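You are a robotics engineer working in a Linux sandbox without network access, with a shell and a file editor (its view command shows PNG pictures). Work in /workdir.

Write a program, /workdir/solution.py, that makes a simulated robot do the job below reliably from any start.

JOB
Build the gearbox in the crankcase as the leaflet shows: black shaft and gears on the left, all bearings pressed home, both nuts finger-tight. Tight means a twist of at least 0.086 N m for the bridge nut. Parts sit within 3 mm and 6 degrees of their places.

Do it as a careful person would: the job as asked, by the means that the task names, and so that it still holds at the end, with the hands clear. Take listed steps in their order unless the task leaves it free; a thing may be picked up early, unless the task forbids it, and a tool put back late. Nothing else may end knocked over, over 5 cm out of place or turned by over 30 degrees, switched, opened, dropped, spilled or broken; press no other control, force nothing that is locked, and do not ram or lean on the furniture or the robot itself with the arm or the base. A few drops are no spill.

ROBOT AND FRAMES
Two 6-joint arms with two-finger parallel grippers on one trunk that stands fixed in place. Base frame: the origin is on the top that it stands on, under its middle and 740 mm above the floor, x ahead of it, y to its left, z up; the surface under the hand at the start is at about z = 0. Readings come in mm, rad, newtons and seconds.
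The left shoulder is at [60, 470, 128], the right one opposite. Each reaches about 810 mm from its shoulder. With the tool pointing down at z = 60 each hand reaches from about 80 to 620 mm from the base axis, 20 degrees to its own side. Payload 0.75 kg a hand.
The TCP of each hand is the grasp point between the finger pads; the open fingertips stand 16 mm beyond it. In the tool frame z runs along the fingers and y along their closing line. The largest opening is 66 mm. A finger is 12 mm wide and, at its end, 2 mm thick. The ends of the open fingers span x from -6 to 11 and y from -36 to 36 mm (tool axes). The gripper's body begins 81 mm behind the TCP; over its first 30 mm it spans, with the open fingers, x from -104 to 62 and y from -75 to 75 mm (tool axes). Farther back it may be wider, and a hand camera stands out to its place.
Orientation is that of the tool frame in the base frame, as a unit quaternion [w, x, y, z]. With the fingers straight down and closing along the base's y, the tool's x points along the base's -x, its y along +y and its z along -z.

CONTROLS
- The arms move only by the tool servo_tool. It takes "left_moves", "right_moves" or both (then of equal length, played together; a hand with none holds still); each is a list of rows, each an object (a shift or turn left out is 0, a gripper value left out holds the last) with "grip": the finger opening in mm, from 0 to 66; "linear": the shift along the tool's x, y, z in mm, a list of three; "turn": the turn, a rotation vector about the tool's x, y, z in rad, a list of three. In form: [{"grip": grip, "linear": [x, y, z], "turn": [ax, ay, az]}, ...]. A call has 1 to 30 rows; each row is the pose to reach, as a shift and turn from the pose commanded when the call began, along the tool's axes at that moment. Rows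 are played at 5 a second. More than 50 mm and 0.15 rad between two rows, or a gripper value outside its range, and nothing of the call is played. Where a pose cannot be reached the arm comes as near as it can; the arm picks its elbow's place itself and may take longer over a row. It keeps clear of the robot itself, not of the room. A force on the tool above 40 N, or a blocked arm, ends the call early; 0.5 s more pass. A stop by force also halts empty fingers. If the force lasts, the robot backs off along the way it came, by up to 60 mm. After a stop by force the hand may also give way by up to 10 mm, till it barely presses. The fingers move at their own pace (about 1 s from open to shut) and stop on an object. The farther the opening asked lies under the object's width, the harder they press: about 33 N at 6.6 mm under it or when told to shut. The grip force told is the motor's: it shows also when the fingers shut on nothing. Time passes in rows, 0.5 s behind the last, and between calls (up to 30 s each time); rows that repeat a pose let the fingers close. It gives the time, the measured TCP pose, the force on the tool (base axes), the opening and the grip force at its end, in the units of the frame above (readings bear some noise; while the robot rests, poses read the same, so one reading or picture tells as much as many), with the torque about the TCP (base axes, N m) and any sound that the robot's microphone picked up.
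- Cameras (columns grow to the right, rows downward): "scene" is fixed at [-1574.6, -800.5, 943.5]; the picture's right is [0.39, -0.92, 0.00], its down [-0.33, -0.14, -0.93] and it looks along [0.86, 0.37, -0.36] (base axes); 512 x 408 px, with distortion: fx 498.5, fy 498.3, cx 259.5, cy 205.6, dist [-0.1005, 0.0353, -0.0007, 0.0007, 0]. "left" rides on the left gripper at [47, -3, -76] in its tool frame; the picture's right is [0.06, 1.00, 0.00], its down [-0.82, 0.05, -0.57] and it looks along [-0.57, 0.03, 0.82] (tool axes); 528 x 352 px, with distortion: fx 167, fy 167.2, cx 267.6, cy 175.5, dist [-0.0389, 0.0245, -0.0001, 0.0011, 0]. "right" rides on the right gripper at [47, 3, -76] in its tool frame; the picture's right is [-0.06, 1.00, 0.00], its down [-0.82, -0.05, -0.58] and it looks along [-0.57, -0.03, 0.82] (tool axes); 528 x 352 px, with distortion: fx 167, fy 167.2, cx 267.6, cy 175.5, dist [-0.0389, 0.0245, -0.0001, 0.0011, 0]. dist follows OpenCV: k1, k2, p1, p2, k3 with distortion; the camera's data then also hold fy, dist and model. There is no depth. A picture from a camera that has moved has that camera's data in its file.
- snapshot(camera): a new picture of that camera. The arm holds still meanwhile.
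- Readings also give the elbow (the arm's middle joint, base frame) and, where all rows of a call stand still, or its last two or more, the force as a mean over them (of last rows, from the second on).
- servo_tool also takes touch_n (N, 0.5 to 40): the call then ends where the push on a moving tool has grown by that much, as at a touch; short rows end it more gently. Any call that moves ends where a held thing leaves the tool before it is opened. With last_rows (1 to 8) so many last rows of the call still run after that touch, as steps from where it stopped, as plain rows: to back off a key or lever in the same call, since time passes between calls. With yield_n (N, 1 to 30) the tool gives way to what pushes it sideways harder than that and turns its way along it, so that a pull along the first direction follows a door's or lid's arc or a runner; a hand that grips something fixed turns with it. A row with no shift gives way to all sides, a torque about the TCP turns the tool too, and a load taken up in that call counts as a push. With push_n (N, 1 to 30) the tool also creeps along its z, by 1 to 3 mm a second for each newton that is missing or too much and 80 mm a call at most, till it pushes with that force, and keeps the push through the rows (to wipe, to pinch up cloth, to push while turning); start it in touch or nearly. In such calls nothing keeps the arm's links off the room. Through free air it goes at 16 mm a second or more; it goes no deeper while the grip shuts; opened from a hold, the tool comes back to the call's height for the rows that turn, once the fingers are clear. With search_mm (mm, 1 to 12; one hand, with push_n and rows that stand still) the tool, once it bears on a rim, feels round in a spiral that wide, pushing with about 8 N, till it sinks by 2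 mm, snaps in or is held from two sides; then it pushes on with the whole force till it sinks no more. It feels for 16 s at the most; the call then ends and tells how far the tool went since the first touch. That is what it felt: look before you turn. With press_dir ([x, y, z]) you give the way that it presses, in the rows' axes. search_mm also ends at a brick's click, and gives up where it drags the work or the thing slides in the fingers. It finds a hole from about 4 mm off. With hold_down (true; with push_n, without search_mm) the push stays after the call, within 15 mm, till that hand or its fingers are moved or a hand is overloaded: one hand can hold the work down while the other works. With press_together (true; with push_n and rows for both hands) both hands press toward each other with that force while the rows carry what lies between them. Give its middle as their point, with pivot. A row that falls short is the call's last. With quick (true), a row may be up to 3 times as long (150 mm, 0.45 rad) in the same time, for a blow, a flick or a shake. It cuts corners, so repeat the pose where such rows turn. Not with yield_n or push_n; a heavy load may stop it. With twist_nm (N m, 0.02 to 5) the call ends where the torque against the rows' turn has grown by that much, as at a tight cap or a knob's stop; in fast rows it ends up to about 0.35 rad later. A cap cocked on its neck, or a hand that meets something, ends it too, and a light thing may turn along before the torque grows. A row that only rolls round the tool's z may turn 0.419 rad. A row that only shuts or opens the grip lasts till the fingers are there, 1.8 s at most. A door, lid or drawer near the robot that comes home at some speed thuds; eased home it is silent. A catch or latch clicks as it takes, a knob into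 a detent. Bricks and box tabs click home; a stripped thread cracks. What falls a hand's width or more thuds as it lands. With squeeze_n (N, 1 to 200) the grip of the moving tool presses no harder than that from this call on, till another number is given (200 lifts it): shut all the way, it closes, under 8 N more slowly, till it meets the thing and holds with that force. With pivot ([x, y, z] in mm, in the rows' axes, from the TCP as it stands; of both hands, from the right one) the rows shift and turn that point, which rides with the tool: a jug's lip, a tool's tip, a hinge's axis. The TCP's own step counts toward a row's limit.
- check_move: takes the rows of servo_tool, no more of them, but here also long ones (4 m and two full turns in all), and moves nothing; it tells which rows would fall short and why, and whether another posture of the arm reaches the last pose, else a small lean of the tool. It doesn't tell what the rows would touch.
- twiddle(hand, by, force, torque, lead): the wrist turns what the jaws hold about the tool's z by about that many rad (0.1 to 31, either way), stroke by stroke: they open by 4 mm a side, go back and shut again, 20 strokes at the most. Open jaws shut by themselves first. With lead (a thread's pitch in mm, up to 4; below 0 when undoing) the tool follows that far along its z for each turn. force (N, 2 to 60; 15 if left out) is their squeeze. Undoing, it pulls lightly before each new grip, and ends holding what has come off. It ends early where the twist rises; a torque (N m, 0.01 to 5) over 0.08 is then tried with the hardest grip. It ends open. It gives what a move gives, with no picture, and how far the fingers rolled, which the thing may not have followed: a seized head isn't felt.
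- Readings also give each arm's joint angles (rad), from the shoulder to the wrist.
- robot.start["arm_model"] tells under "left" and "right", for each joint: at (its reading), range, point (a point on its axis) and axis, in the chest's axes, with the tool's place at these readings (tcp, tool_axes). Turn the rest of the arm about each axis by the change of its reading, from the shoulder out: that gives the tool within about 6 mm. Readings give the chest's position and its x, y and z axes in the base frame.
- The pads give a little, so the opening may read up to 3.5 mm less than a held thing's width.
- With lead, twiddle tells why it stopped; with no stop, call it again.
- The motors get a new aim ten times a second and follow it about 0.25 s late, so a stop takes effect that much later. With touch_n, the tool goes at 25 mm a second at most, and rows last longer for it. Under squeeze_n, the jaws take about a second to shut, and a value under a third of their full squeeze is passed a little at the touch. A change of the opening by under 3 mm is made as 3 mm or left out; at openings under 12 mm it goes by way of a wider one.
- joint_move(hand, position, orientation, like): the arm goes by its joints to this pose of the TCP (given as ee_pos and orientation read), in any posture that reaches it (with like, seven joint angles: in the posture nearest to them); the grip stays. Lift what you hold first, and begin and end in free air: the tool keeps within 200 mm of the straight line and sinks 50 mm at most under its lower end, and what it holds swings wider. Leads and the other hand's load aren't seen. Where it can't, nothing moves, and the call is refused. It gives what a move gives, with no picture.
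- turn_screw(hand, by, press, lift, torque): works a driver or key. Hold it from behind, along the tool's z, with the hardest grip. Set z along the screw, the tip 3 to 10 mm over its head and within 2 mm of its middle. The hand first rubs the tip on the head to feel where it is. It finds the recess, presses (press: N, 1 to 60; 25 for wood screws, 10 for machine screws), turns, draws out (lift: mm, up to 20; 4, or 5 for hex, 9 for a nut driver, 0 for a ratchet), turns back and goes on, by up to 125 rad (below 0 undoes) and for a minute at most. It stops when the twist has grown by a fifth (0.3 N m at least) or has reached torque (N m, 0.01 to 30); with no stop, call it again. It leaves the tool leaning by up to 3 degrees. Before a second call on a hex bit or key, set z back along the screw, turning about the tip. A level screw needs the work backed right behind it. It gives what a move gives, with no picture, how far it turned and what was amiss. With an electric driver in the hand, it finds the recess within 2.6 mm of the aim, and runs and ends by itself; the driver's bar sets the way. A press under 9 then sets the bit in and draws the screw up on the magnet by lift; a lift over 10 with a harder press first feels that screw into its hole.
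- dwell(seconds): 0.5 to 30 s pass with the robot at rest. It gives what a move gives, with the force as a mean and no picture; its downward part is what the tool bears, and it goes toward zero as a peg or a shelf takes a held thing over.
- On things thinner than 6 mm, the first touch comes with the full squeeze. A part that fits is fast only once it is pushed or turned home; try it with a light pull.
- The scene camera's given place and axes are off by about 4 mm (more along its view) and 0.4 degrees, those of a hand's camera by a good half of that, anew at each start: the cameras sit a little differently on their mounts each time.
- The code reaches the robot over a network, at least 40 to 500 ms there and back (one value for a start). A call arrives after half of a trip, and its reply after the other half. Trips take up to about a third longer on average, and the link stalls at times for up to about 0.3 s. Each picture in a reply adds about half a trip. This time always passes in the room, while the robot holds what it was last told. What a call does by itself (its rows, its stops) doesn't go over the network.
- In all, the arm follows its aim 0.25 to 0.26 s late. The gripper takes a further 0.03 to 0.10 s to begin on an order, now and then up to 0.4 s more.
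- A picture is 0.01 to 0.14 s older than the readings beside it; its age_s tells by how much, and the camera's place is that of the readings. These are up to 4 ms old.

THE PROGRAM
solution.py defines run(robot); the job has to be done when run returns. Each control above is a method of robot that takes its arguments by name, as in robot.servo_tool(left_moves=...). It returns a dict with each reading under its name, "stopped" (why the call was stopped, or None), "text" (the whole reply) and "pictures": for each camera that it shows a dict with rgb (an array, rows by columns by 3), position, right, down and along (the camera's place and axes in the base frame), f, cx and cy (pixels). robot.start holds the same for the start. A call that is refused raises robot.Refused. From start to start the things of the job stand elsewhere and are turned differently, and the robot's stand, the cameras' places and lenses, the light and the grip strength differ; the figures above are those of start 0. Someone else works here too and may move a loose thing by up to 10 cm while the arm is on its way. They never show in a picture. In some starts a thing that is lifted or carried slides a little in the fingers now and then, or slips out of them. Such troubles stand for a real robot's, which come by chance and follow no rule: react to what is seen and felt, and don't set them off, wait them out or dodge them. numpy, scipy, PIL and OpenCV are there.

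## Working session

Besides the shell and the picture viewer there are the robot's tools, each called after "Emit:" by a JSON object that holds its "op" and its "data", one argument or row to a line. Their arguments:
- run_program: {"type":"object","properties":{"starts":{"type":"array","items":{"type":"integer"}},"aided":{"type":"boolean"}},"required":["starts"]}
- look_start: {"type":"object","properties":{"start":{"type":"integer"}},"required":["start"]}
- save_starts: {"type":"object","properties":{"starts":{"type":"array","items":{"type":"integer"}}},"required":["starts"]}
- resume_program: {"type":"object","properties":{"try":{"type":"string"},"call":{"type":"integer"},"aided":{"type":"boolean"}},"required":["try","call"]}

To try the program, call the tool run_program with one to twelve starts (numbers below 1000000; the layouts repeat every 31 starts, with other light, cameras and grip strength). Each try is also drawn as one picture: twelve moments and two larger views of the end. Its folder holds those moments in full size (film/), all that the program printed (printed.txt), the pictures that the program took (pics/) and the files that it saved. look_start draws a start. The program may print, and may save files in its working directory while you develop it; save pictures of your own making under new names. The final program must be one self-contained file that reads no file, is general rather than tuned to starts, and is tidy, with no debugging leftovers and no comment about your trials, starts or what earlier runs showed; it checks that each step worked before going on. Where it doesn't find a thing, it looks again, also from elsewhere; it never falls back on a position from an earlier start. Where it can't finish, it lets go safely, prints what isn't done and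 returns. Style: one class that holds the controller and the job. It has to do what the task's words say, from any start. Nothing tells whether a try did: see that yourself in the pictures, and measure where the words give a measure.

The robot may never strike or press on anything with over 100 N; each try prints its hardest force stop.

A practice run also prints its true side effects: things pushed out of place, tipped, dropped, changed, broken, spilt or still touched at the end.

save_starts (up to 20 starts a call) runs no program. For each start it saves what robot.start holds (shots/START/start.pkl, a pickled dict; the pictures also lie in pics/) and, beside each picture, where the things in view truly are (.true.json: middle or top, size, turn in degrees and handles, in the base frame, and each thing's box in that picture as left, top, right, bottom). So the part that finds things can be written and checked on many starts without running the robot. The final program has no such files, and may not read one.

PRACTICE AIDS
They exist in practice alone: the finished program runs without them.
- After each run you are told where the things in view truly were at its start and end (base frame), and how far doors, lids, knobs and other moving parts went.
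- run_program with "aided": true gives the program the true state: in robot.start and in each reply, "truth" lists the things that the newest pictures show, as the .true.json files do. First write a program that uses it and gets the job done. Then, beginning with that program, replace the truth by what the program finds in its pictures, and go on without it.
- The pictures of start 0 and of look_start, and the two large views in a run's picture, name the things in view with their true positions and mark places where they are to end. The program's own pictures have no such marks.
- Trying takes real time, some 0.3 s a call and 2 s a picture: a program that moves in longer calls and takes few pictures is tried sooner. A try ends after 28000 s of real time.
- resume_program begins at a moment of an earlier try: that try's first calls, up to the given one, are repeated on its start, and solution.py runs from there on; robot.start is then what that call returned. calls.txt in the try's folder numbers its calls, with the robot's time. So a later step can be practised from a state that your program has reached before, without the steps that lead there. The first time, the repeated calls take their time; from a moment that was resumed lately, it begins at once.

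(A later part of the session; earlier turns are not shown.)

```bash
cd /workdir && cat src/55_planning.py src/60_handling.py
```

```text
    # Choosing the arm and its grip.

    def best_grip(self, way, kind, frame, rise, solids, floor=None):
        """The cost and the yaw of the best way to hold a part in this place and up to rise over it."""
        arm, hand, best = way.arm, hand_balls(opening(kind)), (np.inf, None)
        for yaw in np.arange(0, 2 * np.pi - .01, np.pi if kind.length or lies(frame) else np.pi / 12):
            goal, lift = grip_pose(kind, frame, yaw, way, floor)
            if (carry(goal, BODY[:, :3])[:, 2] - BODY[:, 3]).min() < 8:
                continue
            gap = clearance(np.vstack([carry_balls(shifted(goal, Z * up), hand) for up in np.arange(0, rise, 15)]), solids)
            cost = 20 / (gap + .5) + way.upright * np.arccos(min(1, -goal[2, 2])) ** 2 + .1 * lift ** 2 if gap > 0 else np.inf
            if cost < best[0]:
                low, high = (joint_angles(arm, shifted(goal, Z * up)) for up in (0, rise - lift))
                if low is not None and high is not None:
                    best = min(best, (cost + strain(arm, high), yaw), key=lambda entry: entry[0])
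        return best

    def fittings(self, step, leans):
        """The ways to put a part in its place, cheapest first."""
        solids, found = self.solids(), []
        for arm in self.arms:
            for lean in leans:
                way = Record(arm=arm, lean=lean, depth=step.depth, upright=step.upright)
                cost, way.yaw = self.best_grip(way, PARTS[step.name], step.frame, step.rise, solids, step.floor)
                way.cost, way.upright = 2 * cost, 0
                if way.yaw is not None:
                    found.append(way)
        if not found:
            raise Failure(f"the place of the {step.name} is out of reach")
        return sorted(found, key=lambda way: way.cost)

    def best_pick(self, thing, frame, ways):
        """Of the ways to set a thing down, the one that is best with picking it up in that place: cost, yaw, way."""
        solids, best = self.solids(thing), (np.inf, None, None)
        for way in ways:
            if way.cost < best[0]:
                cost, yaw = self.best_grip(way, PARTS[thing.name], frame, thing.rise, solids, thing.floor)
                best = min(best, (cost + way.cost, yaw, way), key=lambda entry: entry[0])
        return best

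    def free_spots(self, thing, arms):
        """Poses on the bench with room for a thing, those that suit both arms first. Shafts are laid on their side."""
        kind, solids, found = PARTS[thing.name], self.solids(thing), []
        balls, tilt = balls_of(kind), side_tilt(kind) if kind.height > 3 * kind.radius else 0
        for point in grid((270, 0, 0), 420, 30).reshape(-1, 3):
            reaches = [np.linalg.norm((point - arm.shoulder)[:2]) for arm in arms]
            if 100 < point[0] < 450 and abs(point[1]) < 430 and 230 < min(reaches) and max(reaches) < 600:
                x, y, _ = arms[1].shoulder - point
                for yaw in np.arctan2(y, x) + np.array([0, .5, -.5] if kind.length or tilt else [0]):
                    frame = resting(kind, point, yaw, tilt)
                    gap = clearance(carry_balls(frame, balls), solids)
                    if gap > 12:
                        found.append((max(max(reaches), 380) + 2500 / min(gap, 60), frame))
        return [frame for _, frame in sorted(found, key=lambda entry: entry[0])]

    def best_spot(self, thing, lift, ways):
        """Where to set down a thing that is held that way, to be fitted in one of these: cost, yaw, spot."""
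        solids, best, tried = self.solids(thing), (np.inf, None, None), 0
        for spot in self.free_spots(thing, (lift.arm, ways[0].arm))[:60]:
            cost, yaw = self.best_grip(lift, PARTS[thing.name], spot, HOVER, solids)
            if cost < best[0] - ways[0].cost:
                best = min(best, (cost + self.best_pick(thing, spot, ways)[0], yaw, spot), key=lambda entry: entry[0])
            tried += best[0] < np.inf
            if tried > 10:
                break
        return best

    def relay(self, thing, ways):
        """Brings a thing to a free spot from which it can be fitted in one of these ways."""
        kind, solids, picks = PARTS[thing.name], self.solids(thing), []
        for arm in self.arms:
            for lean in RELAY_LEANS + SIDE_LEANS:
                lift = Record(arm=arm, lean=lean, depth=kind.depth, upright=3)
                picks.append((*self.best_grip(lift, kind, thing.frame, thing.rise, solids, thing.floor), lift))
        for cost, yaw, lift in sorted(picks, key=lambda pick: pick[0]):
            if cost < np.inf:
                _, down, spot = self.best_spot(thing, lift, ways)
                if spot is not None:
                    self.take(thing, lift, yaw)
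                    self.put_down(lift.arm, spot, down)
                    return
        self.forget(thing)
        raise Failure(f"the {thing.name} cannot be reached")

    def fetch(self, step):
        """Takes the step's part into the hand that is to fit it; gives the way to fit it."""
        if not self.search(step.name) and not self.loose(step.name):
            raise Failure(f"the {step.name} was not found")
        ways = self.fittings(step, step.leans)
        picks = [(*self.best_pick(thing, thing.frame, ways), thing) for thing in self.loose(step.name)]
        cost, yaw, way, thing = min(picks, key=lambda pick: (lowest(PARTS[step.name], pick[3].frame) < 20, pick[0]))
        if cost > ways[0].cost + step.relay:
            self.relay(thing, ways)
            cost, yaw, way = self.best_pick(thing, thing.frame, ways)
        if way is None:
            raise Failure(f"the {step.name} lies awkwardly")
        self.take(thing, way, yaw)
        return way

    # Picking up and carrying.

    def tool(self, arm):
        return true_tool(arm, arm.angles)

    def withdraw(self, arm, rise):
        self.steer(arm, shifted(self.tool(arm), Z * rise), stride=12)

    def take(self, thing, way, yaw):
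        """Picks up a thing that is about where the list has it."""
        arm, kind = way.arm, PARTS[thing.name]
        depth = kind.radius if lies(thing.frame) else way.depth
        hover = shifted(grip_pose(kind, thing.frame, yaw, way)[0], Z * max(thing.rise, depth + 15))
        if not self.travel(arm, hover, grip=opening(kind)):
            raise Failure(f"the way to the {thing.name} is blocked")
        frame = measure(self.look(arm), kind, [thing.frame], FLAT)
        if frame is None:
            self.forget(thing)
            raise Failure(f"the {thing.name} is not where it was")
        thing.frame, goal = frame, grip_pose(kind, frame, yaw, way, thing.floor)[0]
        if abs(self.lower(arm, goal, *np.arange(depth + 8, thing.rise - 15, 15)[:0:-1], depth + 8, *np.linspace(depth + 2, 0, 2 + int(depth / 15)))[2]) > .8:
            self.lower(arm, goal, 0)
        self.play(arm, [], grip=0, rest=3, squeeze_n=200)
        if abs(arm.width + 1.5 - kind.width) > 3:
            self.play(arm, [], grip=opening(kind), rest=2)
            self.withdraw(arm, max(thing.rise, depth + 15))
            self.forget(thing)
            raise Failure(f"the {thing.name} was missed")
        arm.load, arm.way, arm.held = thing, way, invert(self.tool(arm)) @ frame
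        arm.held[1, 3] = arm.midline
        self.withdraw(arm, thing.rise)
        thing.floor, thing.rise = None, HOVER

    def carrying(self, arm, frame, yaw):
        """The tool's pose, about at this yaw to the frame, that holds its load in the frame's place."""
        axis = DOWN @ arm.held[:3, 2]
        tool = pose(axes=turn(Z * yaw) @ turn(unit(np.cross(axis, Z) + 1e-9) * np.arccos(min(1, axis[2]))) @ DOWN)
        if PARTS[arm.load.name].length:
            tool = pose(axes=turn(-Z * wrap(heading(tool @ arm.held), np.pi))) @ tool
        return frame @ shifted(tool, -(tool @ arm.held)[:3, 3])

    def measure_load(self, arm, view):
        """Notes how the load sits in the fingers, where it may have swivelled or slid; tells whether it was seen."""
        kind, tool = PARTS[arm.load.name], view.camera @ invert(true_mount(arm))
        pads = tool @ pose((kind.pad, 0, TIP))
        frames = [shifted(pads @ pose(axes=turn(Y * swivel)) @ invert(pads) @ tool @ arm.held, -Z * slide)
                  for slide in (0, 4, 8) for swivel in (0, .25, -.25)]
        frame = measure(view, kind, frames, SHAFT_IN_HAND if "shaft" in arm.load.name else IN_HAND, pads)
        if frame is not None:
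            arm.held = invert(tool) @ frame
            if kind.rings:
                arm.midline = (arm.midline + arm.held[1, 3]) / 2
        return frame is not None

    def bring(self, arm, frame, rise, yaw):
        """Carries the load to that height over the frame's place, looks at it, and gives the tool's goal."""
        if not self.travel(arm, self.carrying(arm, shifted(frame, Z * rise), yaw)):
            raise Failure(f"the way of the {arm.load.name} is blocked")
        self.measure_load(arm, self.sight_site(arm))
        return self.carrying(arm, frame, yaw)

    def unload(self, arm):
        thing = arm.load
        thing.frame, arm.load, arm.tip = self.tool(arm) @ arm.held, None, TIP * Z
        return thing

    def let_go(self, arm, spare):
        """Opens the fingers by that much more than their load's width; gives the thing."""
        thing = self.unload(arm)
        self.play(arm, [], grip=min(OPEN, PARTS[thing.name].width + spare), rest=2)
        return thing

    def lose(self, arm):
        """After a slip: gives up the load. What the fingers have caught again is first lowered till it rests."""
        thing = self.unload(arm)
        self.forget(thing)
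        if arm.width > 3:
            arm.fix, tool = pose(), self.tool(arm)
            sunk = self.sink(arm, tool, -np.arange(3, min(40, tip_height(tool, arm.width)), 3))
            self.play(arm, [], grip=opening(PARTS[thing.name]), rest=2)
            self.withdraw(arm, 30 - sunk)
        return thing

    def put_down(self, arm, frame, yaw):
        """Sets the load down on the bench."""
        goal = self.bring(arm, frame, HOVER, yaw)
        arm.fix = pose()
        self.sink(arm, goal, (6, max(-.5, 1 - tip_height(goal, arm.width))))
        thing = self.let_go(arm, 12)
        thing.frame = shifted(frame, (thing.frame - frame)[:3, 3] * (1, 1, 0))
        self.withdraw(arm, HOVER)

    def sight_site(self, arm):
        """Looks at the bolt holes from where the hand is, and notes the move that puts the arm's model right."""
        view = self.look(arm)
        rays, believed = track_bolt_holes(view, self.case, 4), view.camera
        if len(rays) >= 2:
            view.camera, _ = refine_camera(view, np.array(list(rays.values())), bolt_holes(self.case)[list(rays)],
                                           [1] * 3 + [.003] * 3)
        arm.fix = believed @ invert(view.camera)
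        return view

    def sink(self, arm, goal, heights, turning=()):
        """Comes down through these heights over the goal till something is in the way; gives the height reached.

        At the heights for turning, the hand turns to and fro, so that splines find each other."""
        height = lag = 0
        for height in heights:
            for _ in range(3):
                lag = self.lower(arm, arm.fix @ goal, height)[2]
                if lag < LAG or arm.force[2] > BEARING:
                    break
            if height in turning:
                before = self.tool(arm)[2, 3]
                self.roll(arm, .6, -.6, 0, pace=.11)
                lag += self.tool(arm)[2, 3] - before
            if lag > LAG:
                break
        return height + lag

    def push(self, arm, goal, force):
        """Presses straight down at the goal, slowly harder till something snaps, and lifts off."""
        goal = arm.fix @ goal
        self.lower(arm, goal, 6, 1.5)
        angles = self.reach(arm, goal)
        tool, axes, points = chain(arm, angles)
        load = -twists(axes, points, carry(tool, arm.tip))[2] / STIFFNESS
        start = arm.command + angles - arm.angles
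        for level in np.arange(0, force - 1, 5):
            stopped = self.play(arm, [start + load * (level + more) for more in (2.5, 5)], rest=2)
            if stopped or self.snapped:
                break
        DEBUG.append(level + 5)
        self.shift(arm, shifted(goal, 10 * Z), via=[] if stopped else [start], stride=10)
```

```bash
cd /workdir && cat src/65_fitting.py src/70_job.py; cat dev.py devrun.py ed.py lg.sh
```

```text
    # Fitting the parts.

    def insert(self, way, step):
        """Lowers the load into its place. On a rim it tries again a little aside, on teeth a little turned."""
        arm, kind, height = way.arm, PARTS[step.name], step.rise
        self.bring(arm, step.frame, step.rise, way.yaw)
        splines = SPLINES if step.name == "sprocket" else []
        for x, y in PROBES:
            goal = self.carrying(arm, step.frame, way.yaw)
            goal = shifted(goal, (x * np.cross(goal[:3, 1], Z) + y * goal[:3, 1]) * (step.probe, step.probe, 0))
            arm.tip = carry(arm.held, -Z * kind.height)
            release = max(step.release, (step.floor or 0) + .4 - tip_height(goal, kind.width))
            heights = np.r_[np.arange(step.entry + 12, height, 13)[::-1], step.entry + np.array([7, 2.5, -.5])]
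            heights = np.r_[heights, splines if len(splines) else (step.entry - 3, step.entry - 6)]
            heights = np.r_[heights, [height for height in (42, 33, 24, 15, 11.5, 9, 5) if height < heights[-1] - 2]]
            heights = np.r_[heights[heights > release + 1.5], release]
            height = self.sink(arm, goal, heights, splines)
            for twist in TWISTS:
                if not release + step.slack < height < step.mesh:
                    break
                self.withdraw(arm, 3)
                turned = step.frame @ pose(axes=turn(Z * twist)) @ invert(step.frame) @ goal
                height = self.sink(arm, turned, heights[heights < height + 2])
            if height < release + step.slack and self.sits_level(arm):
                return
            rise = max(6, step.entry + 15 - height)
            self.withdraw(arm, rise)
            self.measure_load(arm, self.sight_site(arm))
            height += rise
        self.withdraw(arm, max(0, step.rise - height))
        raise Failure(f"the {step.name} does not go in")

    def sits_level(self, arm):
        """Whether the load is still level; one that has met something off its middle swivels between the fingers."""
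        kind = PARTS[arm.load.name]
        if not (kind.rings or kind.length) or not self.measure_load(arm, self.sight_site(arm)):
            return True
        return tilt_of(self.tool(arm) @ arm.held) < (.035 if kind.length else .17)

    def inspect(self, arm, step):
        """The pose of the step's part against its place, if it shows on its axis there or has stuck somewhat higher."""
        kind, view = PARTS[step.name], self.sight_site(arm)
        level = [shifted(step.frame, Z * up) for up in np.arange(0, min(step.entry, 45) + 3, 4)]
        frame = measure(view, kind, level, ASKEW if step.floor else ON_AXIS)
        if frame is None and "shaft" not in step.name:
            cocked = [frame @ pose(axes=turn(.3 * axis)) for frame in level[1:] for axis in circle(6)]
            frame = measure(view, kind, cocked, COCKED)
        if frame is None:
            return None
        offset = invert(step.frame) @ frame
        return offset if np.hypot(*middle(kind, offset)[:2]) < 3 and -3 < offset[2, 3] < step.entry + 4 else None

    def check(self, step):
        """The same, once two views from different sides agree on it. Shafts are looked at slantwise."""
        offsets, height = [], max(step.rise + 10, 165 - step.frame[2, 3])
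        for swing in (.9, -.9, 0, 2.0, -2.0):
            view = self.look_at(step.frame[:3, 3], swing, height=height, lean=.35 * ("shaft" in step.name))
            offset = view and self.inspect(view.arm, step)
            if offset is not None:
                if any(abs(offset[2, 3] - other[2, 3]) < 3 for other in offsets):
                    return offset
                offsets.append(offset)
        return None

    def review(self, arm, step):
        """The same for a part that the hand has just left; one view will do if it shows the part home."""
        offset = None if "shaft" in step.name else self.inspect(arm, step)
        if offset is None or not (PARTS[step.name].rings or offset[2, 3] < 1.5):
            offset = self.check(step)
        if offset is None:
            raise Failure(f"the {step.name} does not show in its place")
        return offset

    def press(self, step, offset, force):
        """Presses a part down with both fingertips; a tilted one with one of them on its high side. Gives its new offset."""
        kind, way = PARTS[step.name], self.fittings(step, [0])[0]
        arm, yaw = way.arm, way.yaw
        if tilt_of(offset) > .08 and not kind.length:
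            yaw += wrap(np.arctan2(offset[1, 2], offset[0, 2]) + np.pi / 2 - yaw, np.pi)
        goal = grip_pose(kind, shifted(step.frame, Z * max(offset[2, 3], 0)), yaw, Record(depth=0, lean=0))[0]
        if self.travel(arm, shifted(goal, Z * 25), grip=2 if "shaft" in step.name else np.clip(kind.width - 10, 18, 26)):
            self.sight_site(arm)
            self.push(arm, goal, force)
            self.withdraw(arm, 15)
        return self.review(arm, step)

    def tighten(self, step, offset):
        """Runs a nut down its stud, stroke by stroke, till it withstands the torque twice running. Gives its new offset."""
        kind, way, stops = PARTS[step.name], self.fittings(step, [0])[0], 0
        arm, top, goal = way.arm, np.clip(offset[2, 3], 0, 8), grip_pose(kind, step.frame, way.yaw, way)[0]
        goal = goal @ pose(axes=turn(-Z * (STROKE / 2 + arm.sense * self.reach(arm, goal)[5])))
        if not self.travel(arm, shifted(goal, Z * (top + 25)), grip=opening(kind)):
            raise Failure("the way to the nut is blocked")
        self.sight_site(arm)
        self.lower(arm, arm.fix @ goal, top + 14, top + 7, top + 2)
        for _ in range(14):
            start, seated = arm.command[5], top < .1
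            self.lower(arm, arm.fix @ goal, top)
            self.play(arm, [], grip=0, rest=3, squeeze_n=200 if seated else 20)
            if arm.width < kind.width - 4:
                break
            stopped = self.roll(arm, 2.5, pace=.1, twist_nm=TORQUE) if seated else self.roll(arm, STROKE, twist_nm=TORQUE / 2)
            stops = stops + 1 if stopped and "torque" in stopped and seated else 0
            top = 0 if stopped else max(0, top - STROKE * PITCH / 2 / np.pi)
            self.play(arm, [], grip=opening(kind), rest=2)
            if stops == 2:
                break
            self.roll(arm, (start - arm.command[5]) * arm.sense)
        self.play(arm, [], grip=opening(kind), rest=2)
        self.withdraw(arm, 25)
        if stops < 2:
            raise Failure("the nut does not tighten")
        return self.review(arm, step)

    def set_in(self, step):
        """Fetches the step's part, puts it in and lets go. Gives its offset."""
        step.begun = False
        way = self.fetch(step)
        arm, step.begun, self.snapped = way.arm, True, False
        self.insert(way, step)
        self.forget(self.let_go(arm, 4 if step.floor else 7))
        self.withdraw(arm, max(step.depth + 15, step.rise - PARTS[step.name].height))
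        return self.review(arm, step)

    def fit(self, step):
        """Does one step of the leaflet, or what is left of it, and checks it."""
        offset = self.check(step) if step.begun and self.missing(step.name) else None
        if offset is None:
            offset = self.set_in(step)
        if offset[2, 3] > step.stuck or tilt_of(offset) > (.11 if step.floor else .3):
            self.things.append(thing_of(step.name, step.frame @ offset, step.floor, max(20, step.rise - offset[2, 3])))
            raise Failure(f"the {step.name} has stuck on its way in")
        if step.name == "nut":
            offset = self.tighten(step, offset)
        elif step.floor:
            for force in (35, 45):
                offset = offset if self.snapped else self.press(step, offset, force)
            if not self.snapped:
                raise Failure(f"the {step.name} does not snap home")
        elif offset[2, 3] > 1.5 or tilt_of(offset) > .08:
            offset = self.press(step, offset, 15)
        if offset[2, 3] > 3.5:
            raise Failure(f"the {step.name} is not in its place")
        self.fitted.append(thing_of(step.name, step.frame))

    # The job.

    def recover(self, step):
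        """After a step that failed: sets down what a hand still holds."""
        for arm in self.arms:
            if arm.load:
                _, yaw, spot = self.best_spot(arm.load, arm.way, self.fittings(step, step.leans))
                if spot is None:
                    raise Failure(f"there is no room to set the {arm.load.name} down")
                self.put_down(arm, spot, yaw)

    def clear_fallen(self, step):
        """Lays a shaft that lies on its side where it is easy to take, since it may hide or pin another part."""
        for thing in self.loose(step.name):
            if lies(thing.frame):
                place = thing.frame[:3, 3] * (1, 1, 0)
                self.relay(thing, self.fittings(step, step.leans))
                view = self.look_at(place)
                if view:
                    self.list_rings(view, list(filter(self.missing, RINGED)))

    def attempt(self, action, step):
        """Tries an action again and again; tells whether it worked."""
        for _ in range(ATTEMPTS):
            try:
                self.recover(step)
                action(step)
                return True
            except Failure as failure:
                print(f"Trying again: {failure}.")
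        return False

    def build(self):
        """Gives the steps that could not be done."""
        steps = leaflet_steps()
        self.explore()
        for step in steps:
            step.frame = self.case @ step.place
        for step in steps:
            if "shaft" in step.name:
                self.search(step.name)
                self.attempt(self.clear_fallen, step)
        for name in dict.fromkeys(step.name for step in steps):
            self.search(name)
        for index, step in enumerate(steps):
            if not self.attempt(self.fit, step):
                return steps[index:]
        return []

    def run(self):
        try:
            left = [step.name for step in self.build()]
        except (Failure, self.robot.Refused) as failure:
            left = [f"all that follows ({failure})"]
        for arm in self.arms:
            self.park(arm)
        print("Not fitted: " + ", ".join(left) + "." if left else "The gearbox is built.")


def run(robot):
    Gearbox(robot).run()
"""dev wrapper for whole runs: logs, keeps views, saves a state before each attempt; can resume."""
import sys,glob,traceback
from devrun import *
from gearbox import *
import gearbox
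gearbox.ATTEMPTS=4
np.set_printoptions(precision=1)
TN={'large bearing':'large bearing','small bearing':'small bearing','spacer':'brass spacer','white gear':'white ringed silver gear','sprocket':'front sprocket','nut':'bridge nut','bridge':'bearing bridge','main shaft':'main shaft','output shaft':'output shaft','board':'board'}
for c in('red','yellow','blue'):
    for b in('silver','black'): TN[f'{c} {b} gear']=f'{c} ringed {b} gear'
def truth(job,name): return [(t['centre'],t.get('tilt'),t.get('yaw')) for t in (job.robot.truth or []) if TN[name] in t['name']]
def fdesc(name,f): return '%s %s tilt %.0f yaw %.0f'%(name,middle(PARTS[name],f).round(1),np.degrees(np.arccos(min(1,f[2,2]))),np.degrees(np.arctan2(f[1,2],f[0,2]) if lies(f) else heading(f)))
class Dev(Gearbox):
    verbose=False; resumed=False
    cap=2500
    def call(s,*a,**k):
        if s.robot.t>s.cap: raise SystemExit('time cap')
        return Gearbox.call(s,*a,**k)
    def L(s,*a): log(s.robot.n,'t=%.0f'%s.robot.t,*a)
    def explore(s):
        if s.resumed: return
        t=time.process_time(); Gearbox.explore(s); s.L('EXPLORED cpu %.0f'%(time.process_time()-t),'case',s.case[:3,3],'missing',[k for k in PARTS if s.missing(k)])
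        for t in s.things: log('    ',fdesc(t.name,t.frame))
    def attempt(s,action,step):
        key=(action.__name__,step.name,round(step.place[1,3]))
        s.__dict__.setdefault('done_keys',[])
        if key in s.done_keys: return True
        def logged(step):
            t=time.process_time(); s.L('BEGIN',*key)
            try: action(step)
            except Failure as f: s.L('FAILURE',f,truth(s,step.name)); raise
            s.L('OK',*key,'cpu %.0f'%(time.process_time()-t),truth(s,step.name) if key[0]=='fit' else '')
        save(s,str(key)); ok=Gearbox.attempt(s,logged,step)
        if ok: s.done_keys.append(key)
        return ok
    def take(s,thing,way,yaw):
        s.L('take',way.arm.side,fdesc(thing.name,thing.frame),'grip yaw %.2f lean %.2f'%(wrap(yaw),way.lean)); Gearbox.take(s,thing,way,yaw); s.L('  width %.1f'%way.arm.width)
    def put_down(s,arm,frame,yaw):
        s.L('put_down',arm.side,fdesc(arm.load.name,frame)); Gearbox.put_down(s,arm,frame,yaw)
    def measure_load(s,a,v):
        old=a.held; ok=Gearbox.measure_load(s,a,v); h=a.held
        s.L('  held',*((h[:3,3]-old[:3,3],np.degrees(turn_vector(h[:3,:3]@old[:3,:3].T))) if ok else ('NOT SEEN',)),'mid',middle(PARTS[a.load.name],invert(a.fix)@s.tool(a)@h)-s.case[:3,3],truth(s,a.load.name)); return ok
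    def sink(s,arm,goal,heights,*a):
        h=Gearbox.sink(s,arm,goal,heights,*a); s.L('  sink to %.1f of %.1f'%(h,heights[-1] if len(heights) else 0),arm.force,carry(s.tool(arm),arm.tip)[:2]-carry(arm.fix@goal,arm.tip)[:2]); return h
    def push(s,arm,goal,force):
        Gearbox.push(s,arm,goal,force); s.L('  push',arm.side,force,'snapped',s.snapped,'at',DEBUG[-1])
    def roll(s,arm,angle,*a,**k):
        a0=arm.angles[5]; r=Gearbox.roll(s,arm,angle,*a,**k); s.L('  roll %.2f got %.2f'%(angle,(arm.angles[5]-a0)*arm.sense),k,'w %.1f'%arm.width,'F',arm.force,'tq',s.reply[arm.side+'_torque'],s.tool(arm)[:3,3]-s.case[:3,3],truth(s,'nut')); return r
    def inspect(s,arm,step,*a,**k):
        f=Gearbox.inspect(s,arm,step,*a,**k); s.L('  inspect',None if f is None else (f[:3,3],'tilt %.0f'%np.degrees(tilt_of(f))));return f
    def look_at(s,point,*a,**k):
        v=Gearbox.look_at(s,point,*a,**k); hasattr(s,'done_keys') and s.L('  look_at',point,v and v.arm.side); return v
    def travel(s,arm,goal,*a,**k):
        ok=Gearbox.travel(s,arm,goal,*a,**k)
        if not ok and 'room' not in k: s.L('  travel FAILED',arm.side,goal[:3,3],arm.force)
        return ok
def go(robot,state=None,cls=Dev,**attrs):
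    if state: job=load(cls,robot,'/workdir/runs/'+state); job.resumed=True; [setattr(a,'sense',np.sign(a.axes[5]@a.tool[:3,2])) for a in job.arms]
    else: job=cls(Proxy(robot))
    job.__dict__.update(attrs); keep_views(job)
    try: job.run()
    except (Exception,SystemExit): log(traceback.format_exc()); print(traceback.format_exc()[-600:])
    job.L('END'); save(job,'end'); return job
"""dev wrapper: logs every call, pickles state for resume."""
import numpy as np, pickle, time, os, json, traceback
np.set_printoptions(linewidth=200,suppress=True,precision=2)
LOG=open('log.txt','w')
def log(*a): print(*a,file=LOG,flush=True)
class Proxy:
    def __init__(s,robot,n=0): s._r=robot; s.start=robot.start; s.Refused=robot.Refused; s.n=n; s.texts=open('texts.txt','w'); s.t=0; s.truth=robot.start.get('truth')
    def __getattr__(s,name):
        f=getattr(s._r,name)
        def g(**kw):
            s.n+=1
            try: r=f(**kw)
            except s.Refused as e:
                log(s.n,'REFUSED',name,e); raise
            s.t=r.get('t',s.t)
            if r.get('truth'): s.truth=r['truth']
            print('###',s.n,name,{k:(len(v) if k.endswith('moves') else v) for k,v in kw.items()},'\n',r['text'],file=s.texts,flush=True)
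            if r.get('stopped'): log(s.n,'STOPPED',name,r['stopped'])
            return r
        return g
def save(job,tag=''):
    d={k:v for k,v in job.__dict__.items() if k not in('robot','reply')}
    pickle.dump((job.robot.n,d),open(f'state_{job.robot.n:04d}.pkl','wb')); log(job.robot.n,'STATE',tag,'t=%.0f'%job.robot.t)
def load(cls,robot,path):
    n,d=pickle.load(open(path,'rb')); job=cls.__new__(cls); job.__dict__.update(d); job.robot=Proxy(robot,n); return job
def keep_views(job):
    """store every view (small) for offline work"""
    os.makedirs('views',exist_ok=True); cls=type(job); look=cls.look
    def look2(s,arm):
        v=look(s,arm)
        pickle.dump(dict(n=s.robot.n,side=arm.side,angles=v.angles,camera=v.camera,lens=v.lens,rgb=v.rgb.astype(np.uint8),width=arm.width,arm=arm,others=[a.angles for a in s.arms],case=s.case,screens=v.screens,truth=s.robot.truth),open(f'views/{s.robot.n:04d}.pkl','wb'))
        return v
    cls.look=look2
def sub(p,a,b,n=1):
    s=open(p).read(); assert a in s,(p,a); open(p,'w').write(s.replace(a,b) if n==0 else s.replace(a,b,n))
def cut(p,a,b,new):
    s=open(p).read(); i=s.index(a); j=len(s) if b is None else s.index(b,i); open(p,'w').write(s[:i]+new+s[j:])
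N='/workdir/src/52_finding.py'
H,G,P,S,V,M,R,U,L,D,F,J=['/workdir/src/'+f for f in '10_head.py 20_geometry.py 22_parts.py 25_solids.py 30_vision.py 40_motion.py 45_routes.py 50_survey.py 55_planning.py 60_handling.py 65_fitting.py 70_job.py'.split()]
#!/bin/bash
# lg.sh RUN lo hi : compact log between call numbers
awk -v lo=$2 -v hi=$3 '$1+0>=lo && $1+0<=hi' runs/$1/log.txt | grep -vE "STATE|look_at" | sed -E 's/ t=[0-9]+ +/ /; s/\.0([],)])/\1/g; s/ +/ /g; s/\[ /[/g; s/ \]/]/g; s/; the commanded pose is now the measured one//; s/array//g' | cut -c1-${4:-170}
```

```bash
cd /workdir && for s in 2 12 13 15 14 3 4 9; do echo "== $s"; grep -E "FAILURE|STOPPED|REFUSED|travel FAILED|END|EXPLORED" runs/049_start$s/log.txt | grep -v "torque grew" | cut -c1-200; done
```

```text
== 2
91 t=218 EXPLORED cpu 55 case [272.7 145.1   0. ] missing []
439 STOPPED servo_tool stopped in row 5 (left hand): the held thing left the tool; the commanded pose is now the measured one
442 t=714 FAILURE the yellow silver gear slipped in the fingers [([275.0, 129.0, 103.0], 13, 106.0)]
448 t=722 FAILURE the yellow silver gear has stuck on its way in [([275.0, 129.0, 103.0], 13, 106.0)]
607 t=950 FAILURE the spacer is not where it was [([440.0, 524.0, 4.0], 0, 100.0)]
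809 STOPPED servo_tool stopped in row 13 (left hand): the held thing left the tool; the commanded pose is now the measured one
1034 t=1730 END
== 12
89 t=243 EXPLORED cpu 54 case [274.2  98.5   0. ] missing []
468 STOPPED servo_tool stopped in row 4 (left hand): the held thing left the tool; the commanded pose is now the measured one
468 t=925 FAILURE the bridge slipped in the fingers [([155.0, -31.0, 5.0], 0, 97.0)]
815 t=1650 END
== 13
91 t=226 EXPLORED cpu 46 case [274.4 150.4   0. ] missing ['yellow black gear']
930 t=1646 END
== 15
91 t=213 EXPLORED cpu 65 case [225.7  97.7   0. ] missing ['blue silver gear']
301 t=543 FAILURE the red black gear is not where it was [([118.0, 329.0, 6.0], 0, -63.0)]
832 t=1391 END
== 14
93 t=252 EXPLORED cpu 54 case [ 278.2 -149.9    0. ] missing []
341 t=708 FAILURE the yellow black gear is not where it was [([145.0, 133.0, 6.0], 0, 31.0)]
804 t=1610 END
== 3
93 t=223 EXPLORED cpu 56 case [279.8 148.7   0. ] missing ['yellow silver gear']
366 t=626 FAILURE the blue silver gear is not where it was [([202.0, -156.0, 6.0], 0, -102.0)]
686 STOPPED servo_tool stopped in row 6 (left hand): the held thing left the tool; the commanded pose is now the measured one
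856 t=1426 END
== 4
89 t=213 EXPLORED cpu 64 case [275.4 152.3   0. ] missing []
114 STOPPED servo_tool stopped in row 9 (left hand): the held thing left the tool; the commanded pose is now the measured one
114 t=284 FAILURE the large bearing slipped in the fingers [([316.0, 294.0, 5.0], 0, -122.0), ([327.0, 202.0, 46.0], 90, -47.0)]
390 t=840 FAILURE the large bearing was not found []
503 t=1082 FAILURE the large bearing was not found []
617 t=1328 FAILURE the large bearing was not found []
730 t=1568 FAILURE the large bearing was not found []
733 t=1575 END
== 9
89 t=226 EXPLORED cpu 55 case [276.9   2.6   0. ] missing []
252 STOPPED servo_tool stopped in row 3 (right hand): the held thing left the tool; the commanded pose is now the measured one
252 t=513 FAILURE the red silver gear slipped in the fingers [([272.0, -267.0, 6.0], 0, 116.0)]
596 STOPPED servo_tool stopped in row 5 (left hand): the held thing left the tool; the commanded pose is now the measured one
596 t=1038 FAILURE the small bearing slipped in the fingers [([320.0, 307.0, 4.0], 0, 13.0), ([276.0, -20.0, 108.0], 0, -29.0)]
847 STOPPED servo_tool stopped in row 8 (right hand): the held thing left the tool; the commanded pose is now the measured one
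847 t=1519 FAILURE the sprocket slipped in the fingers [([159.0, -149.0, 6.0], 0, -147.0)]
909 t=1649 FAILURE the right arm is at the end of its reach [([275.0, -24.0, 139.0], 8, -127.0)]
985 t=1804 END
```

```bash
cd /workdir && n=$(grep "BEGIN fit sprocket" runs/049_start9/log.txt | head -1 | cut -d' ' -f1); ./lg.sh 049_start9 $n 9999 200
```

```text
825 inspect (([0. , 0.1, -0.]), 'tilt 0')
825 OK fit nut 82 cpu 4 [([276, 82, 115], 0, -162)]
825 BEGIN fit sprocket -21
825 take right sprocket [194.7 -448.3 6.] tilt 0 yaw 4 grip yaw 0.00 lean -0.35
833 width 58.2
833 put_down right sprocket [120. -240. 6.] tilt 0 yaw -105
835 held [1. 0. 1.] [0.3 -11.1 -0.9] mid [-156.7 -245. 36.6] [([117, -245, 35], 14, -132)]
837 sink to 1.9 of -0.2 [-0.4 0.9 6.9] [0.6 1.2]
839 take right sprocket [120.6 -238.8 6.] tilt 0 yaw -105 grip yaw -2.62 lean 0.00
846 width 58.3
847 STOPPED servo_tool stopped in row 8 (right hand): the held thing left the tool
847 FAILURE the sprocket slipped in the fingers [([159, -149, 6], 0, -147)]
847 BEGIN fit sprocket -21
850 inspect None
853 inspect None
856 inspect None
859 inspect None
863 inspect None
868 take right sprocket [160.6 -147. 6.] tilt 0 yaw -8 grip yaw 1.31 lean 0.00
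875 width 58.1
877 held [-0.2 -0.3 -1.] [0.1 -0.7 -0.1] mid [2.5 -21.3 152.5] [([278, -22, 152], 0, -124)]
883 roll 0.60 got -0.00 {'pace': 0.11} w 58.1 F [-0.3 0.6 0.5] tq [0.03, 0.06, 0.02] [-0.4 -18.9 144.3] [([276, -82, 115], 0, -34), ([276, 82, 115], 0, -162)]
885 roll 0.60 got -0.01 {'pace': 0.11} w 58.1 F [0.7 0.7 3.2] tq [0.07, 0.04, 0.12] [-0.1 -18.8 143.1] [([276, -82, 115], 0, -34), ([276, 82, 115], 0, -162)]
887 roll 0.60 got 0.00 {'pace': 0.11} w 58.0 F [-2.6 -4.8 -1.8] tq [0.18, -0.02, 0.13] [0.1 -19.3 142.7] [([276, -82, 115], 0, -34), ([276, 82, 115], 0, -162)]
889 roll 0.60 got -0.01 {'pace': 0.11} w 57.9 F [-0.9 -2.2 1.5] tq [0.13, -0.1, 0.13] [-0.2 -19.8 140.8] [([276, -82, 115], 0, -34), ([276, 82, 115], 0, -162)]
890 sink to 10.5 of 0.5 [2.6 5.3 15.] [0.5 -0.5]
892 held [0.2 -0.2 -1.1] [-0.3 -8.1 1.6] mid [-1.1 -22.9 146.6] [([274, -24, 146], 6, -126)]
900 roll 0.60 got 0.00 {'pace': 0.11} w 57.8 F [1.2 4. 4.1] tq [-0.09, 0.03, -0.04] [-0.2 -18.9 142.] [([276, -82, 115], 0, -34), ([276, 82, 115], 0, -162)]
902 roll 0.60 got -0.01 {'pace': 0.11} w 57.8 F [1.8 3.7 4.5] tq [0, 0.04, -0.01] [-0.3 -18.6 141.6] [([276, -82, 115], 0, -34), ([276, 82, 115], 0, -162)]
904 roll 0.60 got -0.01 {'pace': 0.11} w 57.8 F [1.6 2.4 6.] tq [0.06, 0.03, 0.13] [0.3 -18.4 140.6] [([276, -82, 115], 0, -34), ([276, 82, 115], 0, -162)]
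906 roll 0.60 got -0.01 {'pace': 0.11} w 57.8 F [3. 3.9 6.5] tq [0.02, -0.07, 0.14] [0.2 -18.4 139.8] [([276, -82, 115], 0, -34), ([276, 82, 115], 0, -162)]
907 sink to 11.0 of 0.5 [3.3 7.1 17.1] [0.6 -0.1]
909 held [1.6 -0. -1.6] [-0. -9.5 1.7] mid [-0.7 -22.9 139.1] [([275, -24, 139], 8, -127)]
909 FAILURE the right arm is at the end of its reach [([275, -24, 139], 8, -127)]
909 put_down right sprocket [120. -210. 6.] tilt 0 yaw -103
911 held [0.1 0. -0.1] [0. -0.6 0.] mid [-156.8 -212.3 42.7] [([117, -212, 42], 1, -141)]
913 sink to 2.2 of 2.8 [-0.8 -0.7 1.8] [-1. -1.1]
915 BEGIN fit sprocket -21
915 take right sprocket [119.1 -211. 6.] tilt 0 yaw -103 grip yaw -3.14 lean 0.00
922 width 58.2
924 held [-0.2 -0. -0.3] [-0. -0.8 0.1] mid [2.5 -21.5 147.4] [([278, -23, 147], 1, -119)]
931 roll 0.60 got -0.00 {'pace': 0.11} w 58.2 F [0.3 -1.4 0.2] tq [0.23, -0.03, 0.04] [0.5 -19.5 143.5] [([276, -82, 115], 0, -34), ([276, 82, 115], 0, -162)]
933 roll 0.60 got -0.01 {'pace': 0.11} w 58.2 F [4.5 8.7 7.] tq [-0.07, 0.12, 0.14] [0.7 -19.6 142.1] [([276, -82, 115], 0, -34), ([276, 82, 115], 0, -162)]
935 roll 0.60 got -0.01 {'pace': 0.11} w 58.2 F [1.7 3.5 3.6] tq [0.15, -0.13, 0.12] [0.8 -19.9 142.] [([276, -82, 115], 0, -34), ([276, 82, 115], 0, -162)]
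937 roll 0.60 got -0.00 {'pace': 0.11} w 58.2 F [5.2 6.1 6.1] tq [0.07, -0.07, 0.12] [0.8 -20.4 142.1] [([276, -82, 115], 0, -34), ([276, 82, 115], 0, -162)]
938 sink to 11.8 of 0.5 [4.6 7.7 13.3] [0.9 -0.1]
940 held [0.5 0. -0.8] [-0.3 -6.6 0.1] mid [-1. -23.6 144.9] [([274, -25, 144], 6, -118)]
947 roll 0.60 got -0.01 {'pace': 0.11} w 58.2 F [1.8 4.3 4.1] tq [-0.05, 0.08, 0.07] [0.5 -18. 140.7] [([276, -82, 115], 0, -34), ([276, 82, 115], 0, -162)]
949 roll 0.60 got -0.00 {'pace': 0.11} w 58.2 F [-1.8 -5.8 -1.7] tq [0.11, -0.05, 0.05] [0.8 -18.6 144.8] [([276, -82, 115], 0, -34), ([276, 82, 115], 0, -162)]
949 sink to 15.6 of 0.5 [-1.8 -5.8 -1.7] [1. 0.2]
951 held [0. 0. -0.1] [0. -0.7 -0.] mid [0.6 -20.7 147.] [([276, -22, 147], 0, -118)]
958 roll 0.60 got -0.01 {'pace': 0.11} w 58.2 F [0.2 1.8 0.1] tq [0.19, -0.08, 0.13] [0.9 -18.3 140.7] [([276, -82, 115], 0, -34), ([276, 82, 115], 0, -162)]
960 roll 0.60 got -0.00 {'pace': 0.11} w 58.2 F [0.1 -0.3 -0.9] tq [-0.05, -0.06, -0.03] [0.9 -18.1 142.4] [([276, -82, 115], 0, -34), ([276, 82, 115], 0, -162)]
962 roll 0.60 got -0.02 {'pace': 0.11} w 58.2 F [0.9 2.7 0.8] tq [0.12, -0.02, 0.13] [0.7 -18.4 138.7] [([276, -82, 115], 0, -34), ([276, 82, 115], 0, -162)]
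964 roll 0.60 got -0.01 {'pace': 0.11} w 58.2 F [2.5 6.1 3.5] tq [-0.14, 0.05, 0.04] [0.7 -18.1 138.5] [([276, -82, 115], 0, -34), ([276, 82, 115], 0, -162)]
965 sink to 8.2 of 0.5 [2.3 6.2 6.7] [0.3 -0.3]
967 held [-0.1 -0. -0.1] [-0. -0.1 0.1] mid [-0.8 -20.8 145.8] [([275, -22, 146], 3, -118)]
974 roll 0.60 got -0.01 {'pace': 0.11} w 58.2 F [1. 2.4 -0.9] tq [-0.01, 0.06, 0.02] [0.9 -20.3 146.] [([276, -82, 115], 0, -34), ([276, 82, 115], 0, -162)]
974 sink to 17.0 of 0.5 [1. 2.4 -0.9] [0.7 -0.5]
976 held [-0.1 -0. -0.] [0. 0.3 0.] mid [0.3 -22.3 149.6] [([276, -23, 149], 2, -118)]
983 roll 0.60 got -0.00 {'pace': 0.11} w 58.2 F [1.3 2.4 3.8] tq [-0.11, 0.04, 0] [0.4 -19.6 142.3] [([276, -82, 115], 0, -34), ([276, 82, 115], 0, -162)]
985 roll 0.60 got -0.01 {'pace': 0.11} w 58.2 F [0.9 -0.9 2.2] tq [0.12, -0.05, 0.12] [0.7 -19.2 141.1] [([276, -82, 115], 0, -34), ([276, 82, 115], 0, -162)]
985 END
```

```bash
cd /workdir && for r in 049_start2 049_start12 049_start13 049_start15 049_start14 049_start3; do echo "== $r"; n=$(grep "BEGIN fit sprocket" runs/$r/log.txt | head -1 | cut -d' ' -f1); ./lg.sh $r $n 9999 130 | sed -E 's/\[\(\[2[0-9]+, -?[0-9]+, 115.*//; s/\{.pace.: 0.11\} w [0-9.]+//; s/roll 0.60 got -?[0-9.]+/roll/' | grep -v inspect; done
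```

```text
== 049_start2
944 OK fit nut 82 cpu 4 
944 BEGIN fit sprocket -21
944 take right sprocket [132.3 -263. 6.] tilt 0 yaw -4 grip yaw 0.79 lean -0.15
952 width 58.3
952 put_down right sprocket [150. -30. 6.] tilt 0 yaw 100
954 held [0.1 -0.1 -0.1] [0. -0.5 -0.] mid [-123.1 -175.7 39.7] [([155, -27, 40], 0, 78)]
956 sink to -0.1 of 0.1 [0.9 1.6 2.3] [0.2 -0.4]
958 take left sprocket [150.2 -30.4 6.] tilt 0 yaw 100 grip yaw -2.88 lean 0.00
966 width 58.3
968 held [0.6 0.1 -1.1] [-0.1 -1.4 0.5] mid [-1.8 -17.3 158.3] [([274, 134, 158], 1, 48)]
974 roll  F [1. -0.2 2.9] tq [-0.05, -0.03, 0.07] [-0.1 -22.4 141.9] 
976 roll  F [1.8 -1.6 2.2] tq [-0.06, -0.05, 0.12] [-0.1 -22.4 141.7] 
978 roll  F [0.9 -1.2 1.7] tq [-0.09, -0.02, 0.12] [-0. -22.3 142.] 
980 roll  F [2.2 -4.8 5.8] tq [0.08, 0.04, 0.14] [-0.1 -22.9 141.] 
981 sink to 11.8 of 0.5 [1.7 -4.2 15.1] [0.9 -1.5]
983 held [-0.2 0. -0.] [0. 1.1 -0.] mid [-1.6 -20.7 142.8] [([275, 130, 143], 4, 47)]
990 roll  F [0.5 -1.6 -1.3] tq [-0.19, -0.05, 0.03] [-0.3 -21.2 144.1] 
992 roll  F [0.7 0. -0.2] tq [-0.23, -0.07, 0.14] [-0.4 -22.2 140.7] 
994 roll  F [-0.8 0.7 2.3] tq [-0.17, -0.07, 0.13] [-0.3 -22.1 140.7] 
996 roll  F [1.9 -2.3 3.8] tq [-0.21, -0.08, 0.15] [-0.2 -22.3 140.3] 
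997 sink to 10.9 of 0.5 [1.6 -2.1 13.8] [0.8 -1.3]
999 held [-0.3 0. -0.] [0. 1.4 -0.] mid [-0.9 -20.4 142.6] [([275, 131, 143], 4, 47)]
1005 roll  F [2.6 -3.5 -1.4] tq [0.03, 0.02, 0.05] [-1.5 -22.7 143.8] 
1007 roll  F [3.7 -5.1 1.7] tq [0.18, 0.04, -0.04] [-0.8 -22.2 142.9] 
1009 roll  F [1.8 -2.4 5.5] tq [0.14, 0.02, 0.08] [-0.1 -22.2 140.3] 
1011 roll  F [1.8 -4.4 7.4] tq [0.07, 0.08, 0.09] [-0.3 -22.7 138.3] 
1012 sink to 8.5 of 0.5 [-0.4 -0.2 10.8] [1.1 -0.7]
1014 held [-0.2 -0. -0.] [0. 1. -0.1] mid [-1.6 -22.3 142.6] [([275, 129, 143], 5, 47)]
1021 roll  F [3.7 -5.2 -0.5] tq [0.05, 0.04, 0.01] [-0.8 -20.2 143.8] 
1023 roll  F [3. -5.2 3.] tq [0.1, 0.11, 0.03] [-0.8 -20. 143.6] 
1025 roll  F [1. -1.7 1.] tq [-0.07, -0.06, 0.01] [-0.5 -21.4 140.4] 
1027 roll  F [3.2 -5.5 2.4] tq [-0.08, -0.02, 0.15] [-0.2 -21.8 136.8] 
1029 sink to 0.5 of 0.5 [2. -4.5 4.3] [0.4 -1.8]
1032 OK fit sprocket -21 cpu 5 [([276, 130, 118], 0, 47)]
1034 END
== 049_start12
771 OK fit nut 82 cpu 3 []
771 BEGIN fit sprocket -21
771 take right sprocket [369.7 -356.3 6.] tilt 0 yaw -12 grip yaw 0.52 lean 0.10
779 width 58.2
779 put_down right sprocket [150. 0. 6.] tilt 0 yaw 101
781 held [0.6 0.2 -1.5] [0.2 -0.8 0.4] mid [-119.9 -101.5 34.7] [([157, -3, 34], 2, 94)]
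783 sink to 1.5 of 1.3 [0. 0.6 1.2] [0.7 0.]
785 take left sprocket [150.6 0. 6.] tilt 0 yaw 101 grip yaw -2.09 lean 0.00
793 width 58.0
795 held [-0.4 -0.6 -0.5] [0.2 0.7 5.4] mid [-1.2 -19.9 155.7] [([275, 81, 155], 2, 25)]
801 roll  F [-0.2 0.4 2.4] tq [-0.19, -0.09, 0.09] [0.4 -21.7 142.5] []
803 roll  F [0.5 -0.4 4.] tq [-0.1, -0.03, 0.09] [0.2 -21.7 141.5] []
805 roll  F [3.3 -5.1 4.7] tq [0.15, 0.09, 0.1] [0.1 -21.6 141.] []
807 roll  F [1.4 -5. 2.1] tq [0, 0.02, 0.08] [-0. -21.5 139.] []
810 sink to 2.3 of 0.5 [0.9 -3.4 5.8] [0.2 -1.]
813 OK fit sprocket -21 cpu 3 [([276, 80, 118], 0, 25)]
815 END
== 049_start13
884 OK fit nut 82 cpu 4 
884 BEGIN fit sprocket -21
884 take left sprocket [127.2 44.8 6.] tilt 0 yaw 4 grip yaw -0.52 lean 0.00
892 width 57.5
894 held [0.1 -0.4 -0.8] [0.5 -0.2 -1.1] mid [-0.7 -21.3 155.] [([275, 129, 154], 0, 25)]
900 roll  F [0.5 0.6 3.7] tq [-0.04, 0.01, 0.12] [1.1 -21.4 143.2] 
902 roll  F [-1.4 2.6 -0.9] tq [-0.19, -0.06, 0.1] [1. -21.3 140.2] 
904 roll  F [-0.9 2.4 -0.1] tq [-0.11, 0.02, 0.1] [1.4 -21.7 141.4] 
906 roll  F [-3.3 6.3 0.5] tq [-0.11, -0.03, 0.11] [1.6 -21.7 142.6] 
907 sink to 12.6 of 0.5 [0. 2.6 14.6] [0.7 -0.1]
909 held [-0.1 -0. 0.1] [-0. 1.1 -0.] mid [0.4 -22.4 142.7] [([276, 128, 142], 2, 24)]
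917 roll  F [1.6 -1.6 0.6] tq [-0.03, -0.04, 0.01] [1.1 -20.8 143.9] 
919 roll  F [-1.3 -0.1 1.4] tq [-0.09, -0.11, 0.03] [0.8 -21.1 143.1] 
921 roll  F [-0.1 -1.9 2.9] tq [0.07, -0.02, 0.12] [1.1 -21.1 142.1] 
923 roll  F [1.7 0.2 -0.7] tq [-0.08, -0.09, 0.05] [0.9 -21.1 138.1] 
925 sink to 2.4 of 0.5 [-0.3 1.6 8.4] [0.3 0.2]
928 OK fit sprocket -21 cpu 2 [([276, 130, 118], 0, 25)]
930 END
== 049_start15
771 OK fit nut 82 cpu 3 []
771 BEGIN fit sprocket -21
771 take right sprocket [357.5 -135.5 6.9] tilt 0 yaw -8 grip yaw 0.79 lean 0.10
779 width 58.2
779 put_down right sprocket [120. -60. 6.] tilt 0 yaw 96
781 held [-0.2 -0.1 -0.2] [-0. -0.4 -0.] mid [-106. -162.7 34.9] [([120, -63, 34], 1, -93)]
784 sink to 1.4 of -0.5 [-1.2 -0.8 10.8] [0.2 0.8]
786 take left sprocket [120.2 -59.2 6.] tilt 0 yaw 96 grip yaw -1.57 lean 0.00
795 width 57.7
797 held [0.2 -0.5 -0.5] [-0.3 -1.4 2.2] mid [-0.5 -19.3 155.6] [([225, 82, 156], 0, 164)]
803 roll  F [2. -3.7 2.4] tq [0.09, 0.1, 0.06] [0.3 -23. 144.3] 
805 roll  F [-0.4 0.1 -0.6] tq [-0.2, -0.06, 0.1] [0.3 -22.9 143.9] 
807 roll  F [2.8 -6.8 4.7] tq [0.06, 0.06, 0.17] [0.2 -22.6 142.] 
809 roll  F [2.3 -6.1 1.5] tq [-0.15, -0.05, 0.13] [0.2 -22.6 140.2] 
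810 sink to 7.3 of 0.5 [1.6 -3.6 5.8] [0.5 -1.]
812 held [-0.1 -0. -0.] [0. 0.3 0.] mid [-0.4 -20.1 144.4] [([225, 81, 144], 2, 164)]
818 roll  F [-0.5 0.7 -1.8] tq [-0.17, -0.16, -0.02] [-0.3 -21.6 145.8] 
821 roll  F [1.4 -3.7 4.5] tq [0.14, 0.1, 0.06] [0.1 -21.8 145.2] 
823 roll  F [1.5 -3.7 3.7] tq [0.02, 0.06, 0.12] [0. -22.9 142.2] 
825 roll  F [1. -3.3 2.6] tq [-0.16, -0.01, 0.1] [0.1 -22.6 137.5] 
827 sink to 0.5 of 0.5 [1.9 -5.7 8.1] [0.3 -1.]
830 OK fit sprocket -21 cpu 5 [([225, 80, 118], 0, 165)]
832 END
== 049_start14
773 OK fit nut 82 cpu 2 
773 BEGIN fit sprocket -21
773 take right sprocket [411.9 -415.9 6.] tilt 0 yaw -11 grip yaw -0.26 lean 0.00
781 width 58.3
784 held [0.3 0. 0.2] [-0. 0.3 0.1] mid [-1.3 -21.6 151.1] [([275, -173, 150], 1, -6)]
790 roll  F [2.1 1.6 3.3] tq [-0.09, 0.1, 0.07] [0.9 -18.9 143.6] 
792 roll  F [2. 0.4 2.3] tq [-0.08, -0.04, 0.12] [1. -19. 142.4] 
794 roll  F [2.7 2.2 4.5] tq [-0.19, -0.03, 0.15] [1. -19. 142.] 
796 roll  F [3. 2.4 4.2] tq [-0.14, -0.01, 0.12] [1.2 -19. 138.9] 
798 sink to 0.4 of 0.5 [1.4 -0.9 7.6] [0.6 0.]
801 OK fit sprocket -21 cpu 1 [([276, -171, 118], 0, -6)]
804 END
== 049_start3
797 OK fit nut 82 cpu 3 
797 BEGIN fit sprocket -21
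797 take right sprocket [339.8 -104.8 6.] tilt 0 yaw 5 grip yaw 0.79 lean 0.10
805 width 58.3
805 put_down right sprocket [150. 0. 6.] tilt 0 yaw 101
807 held [0.9 0.3 -1.1] [0.1 -0.9 0.1] mid [-129.8 -149.6 42.3] [([146, 1, 42], 0, 79)]
809 sink to 1.0 of 0.5 [-0.3 0.4 5.6] [1.1 0.6]
811 take left sprocket [151.2 0.6 6.] tilt 0 yaw 101 grip yaw -2.09 lean 0.00
820 width 58.2
822 held [0.8 -0.2 -0.5] [0.6 -1.5 -0.] mid [-0.1 -20.7 154.9] [([276, 130, 155], 1, 3)]
828 roll  F [-0.7 -0.8 2.4] tq [-0.14, 0.03, 0.02] [0.7 -22.4 143.6] []
830 roll  F [-0.7 0.8 2.2] tq [-0.07, 0.07, 0.1] [0.6 -22.1 142.] []
832 roll  F [0.9 -0.6 6.4] tq [-0.01, 0.09, 0.17] [0.7 -22. 142.1] []
834 roll  F [-2. 2.9 2.1] tq [-0.1, -0.06, 0.04] [0.6 -22. 139.6] []
835 sink to 9.1 of 0.5 [-1. 0.3 13.3] [0.4 0.2]
837 held [0.9 -0.1 -1.3] [0.2 -7. 1.7] mid [0.5 -20.3 144.1] [([276, 130, 144], 6, 0)]
843 roll  F [-0.7 1.8 2.1] tq [-0.14, -0.04, 0.05] [0.6 -23.4 141.9] []
845 roll  F [-1. 1. 1.8] tq [-0.12, -0.09, 0.03] [0.7 -23.6 140.9] []
847 roll  F [-0.4 0.9 5.2] tq [-0.04, -0.03, 0.12] [0.8 -23.3 140.4] []
849 roll  F [-1.3 2.7 2.3] tq [0.02, 0.04, 0.09] [0.9 -23.5 138.7] []
851 sink to 0.4 of 0.5 [-0.3 0.7 5.3] [0.7 0.1]
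854 OK fit sprocket -21 cpu 4 [([276, 129, 118], 0, -1)]
856 END
```

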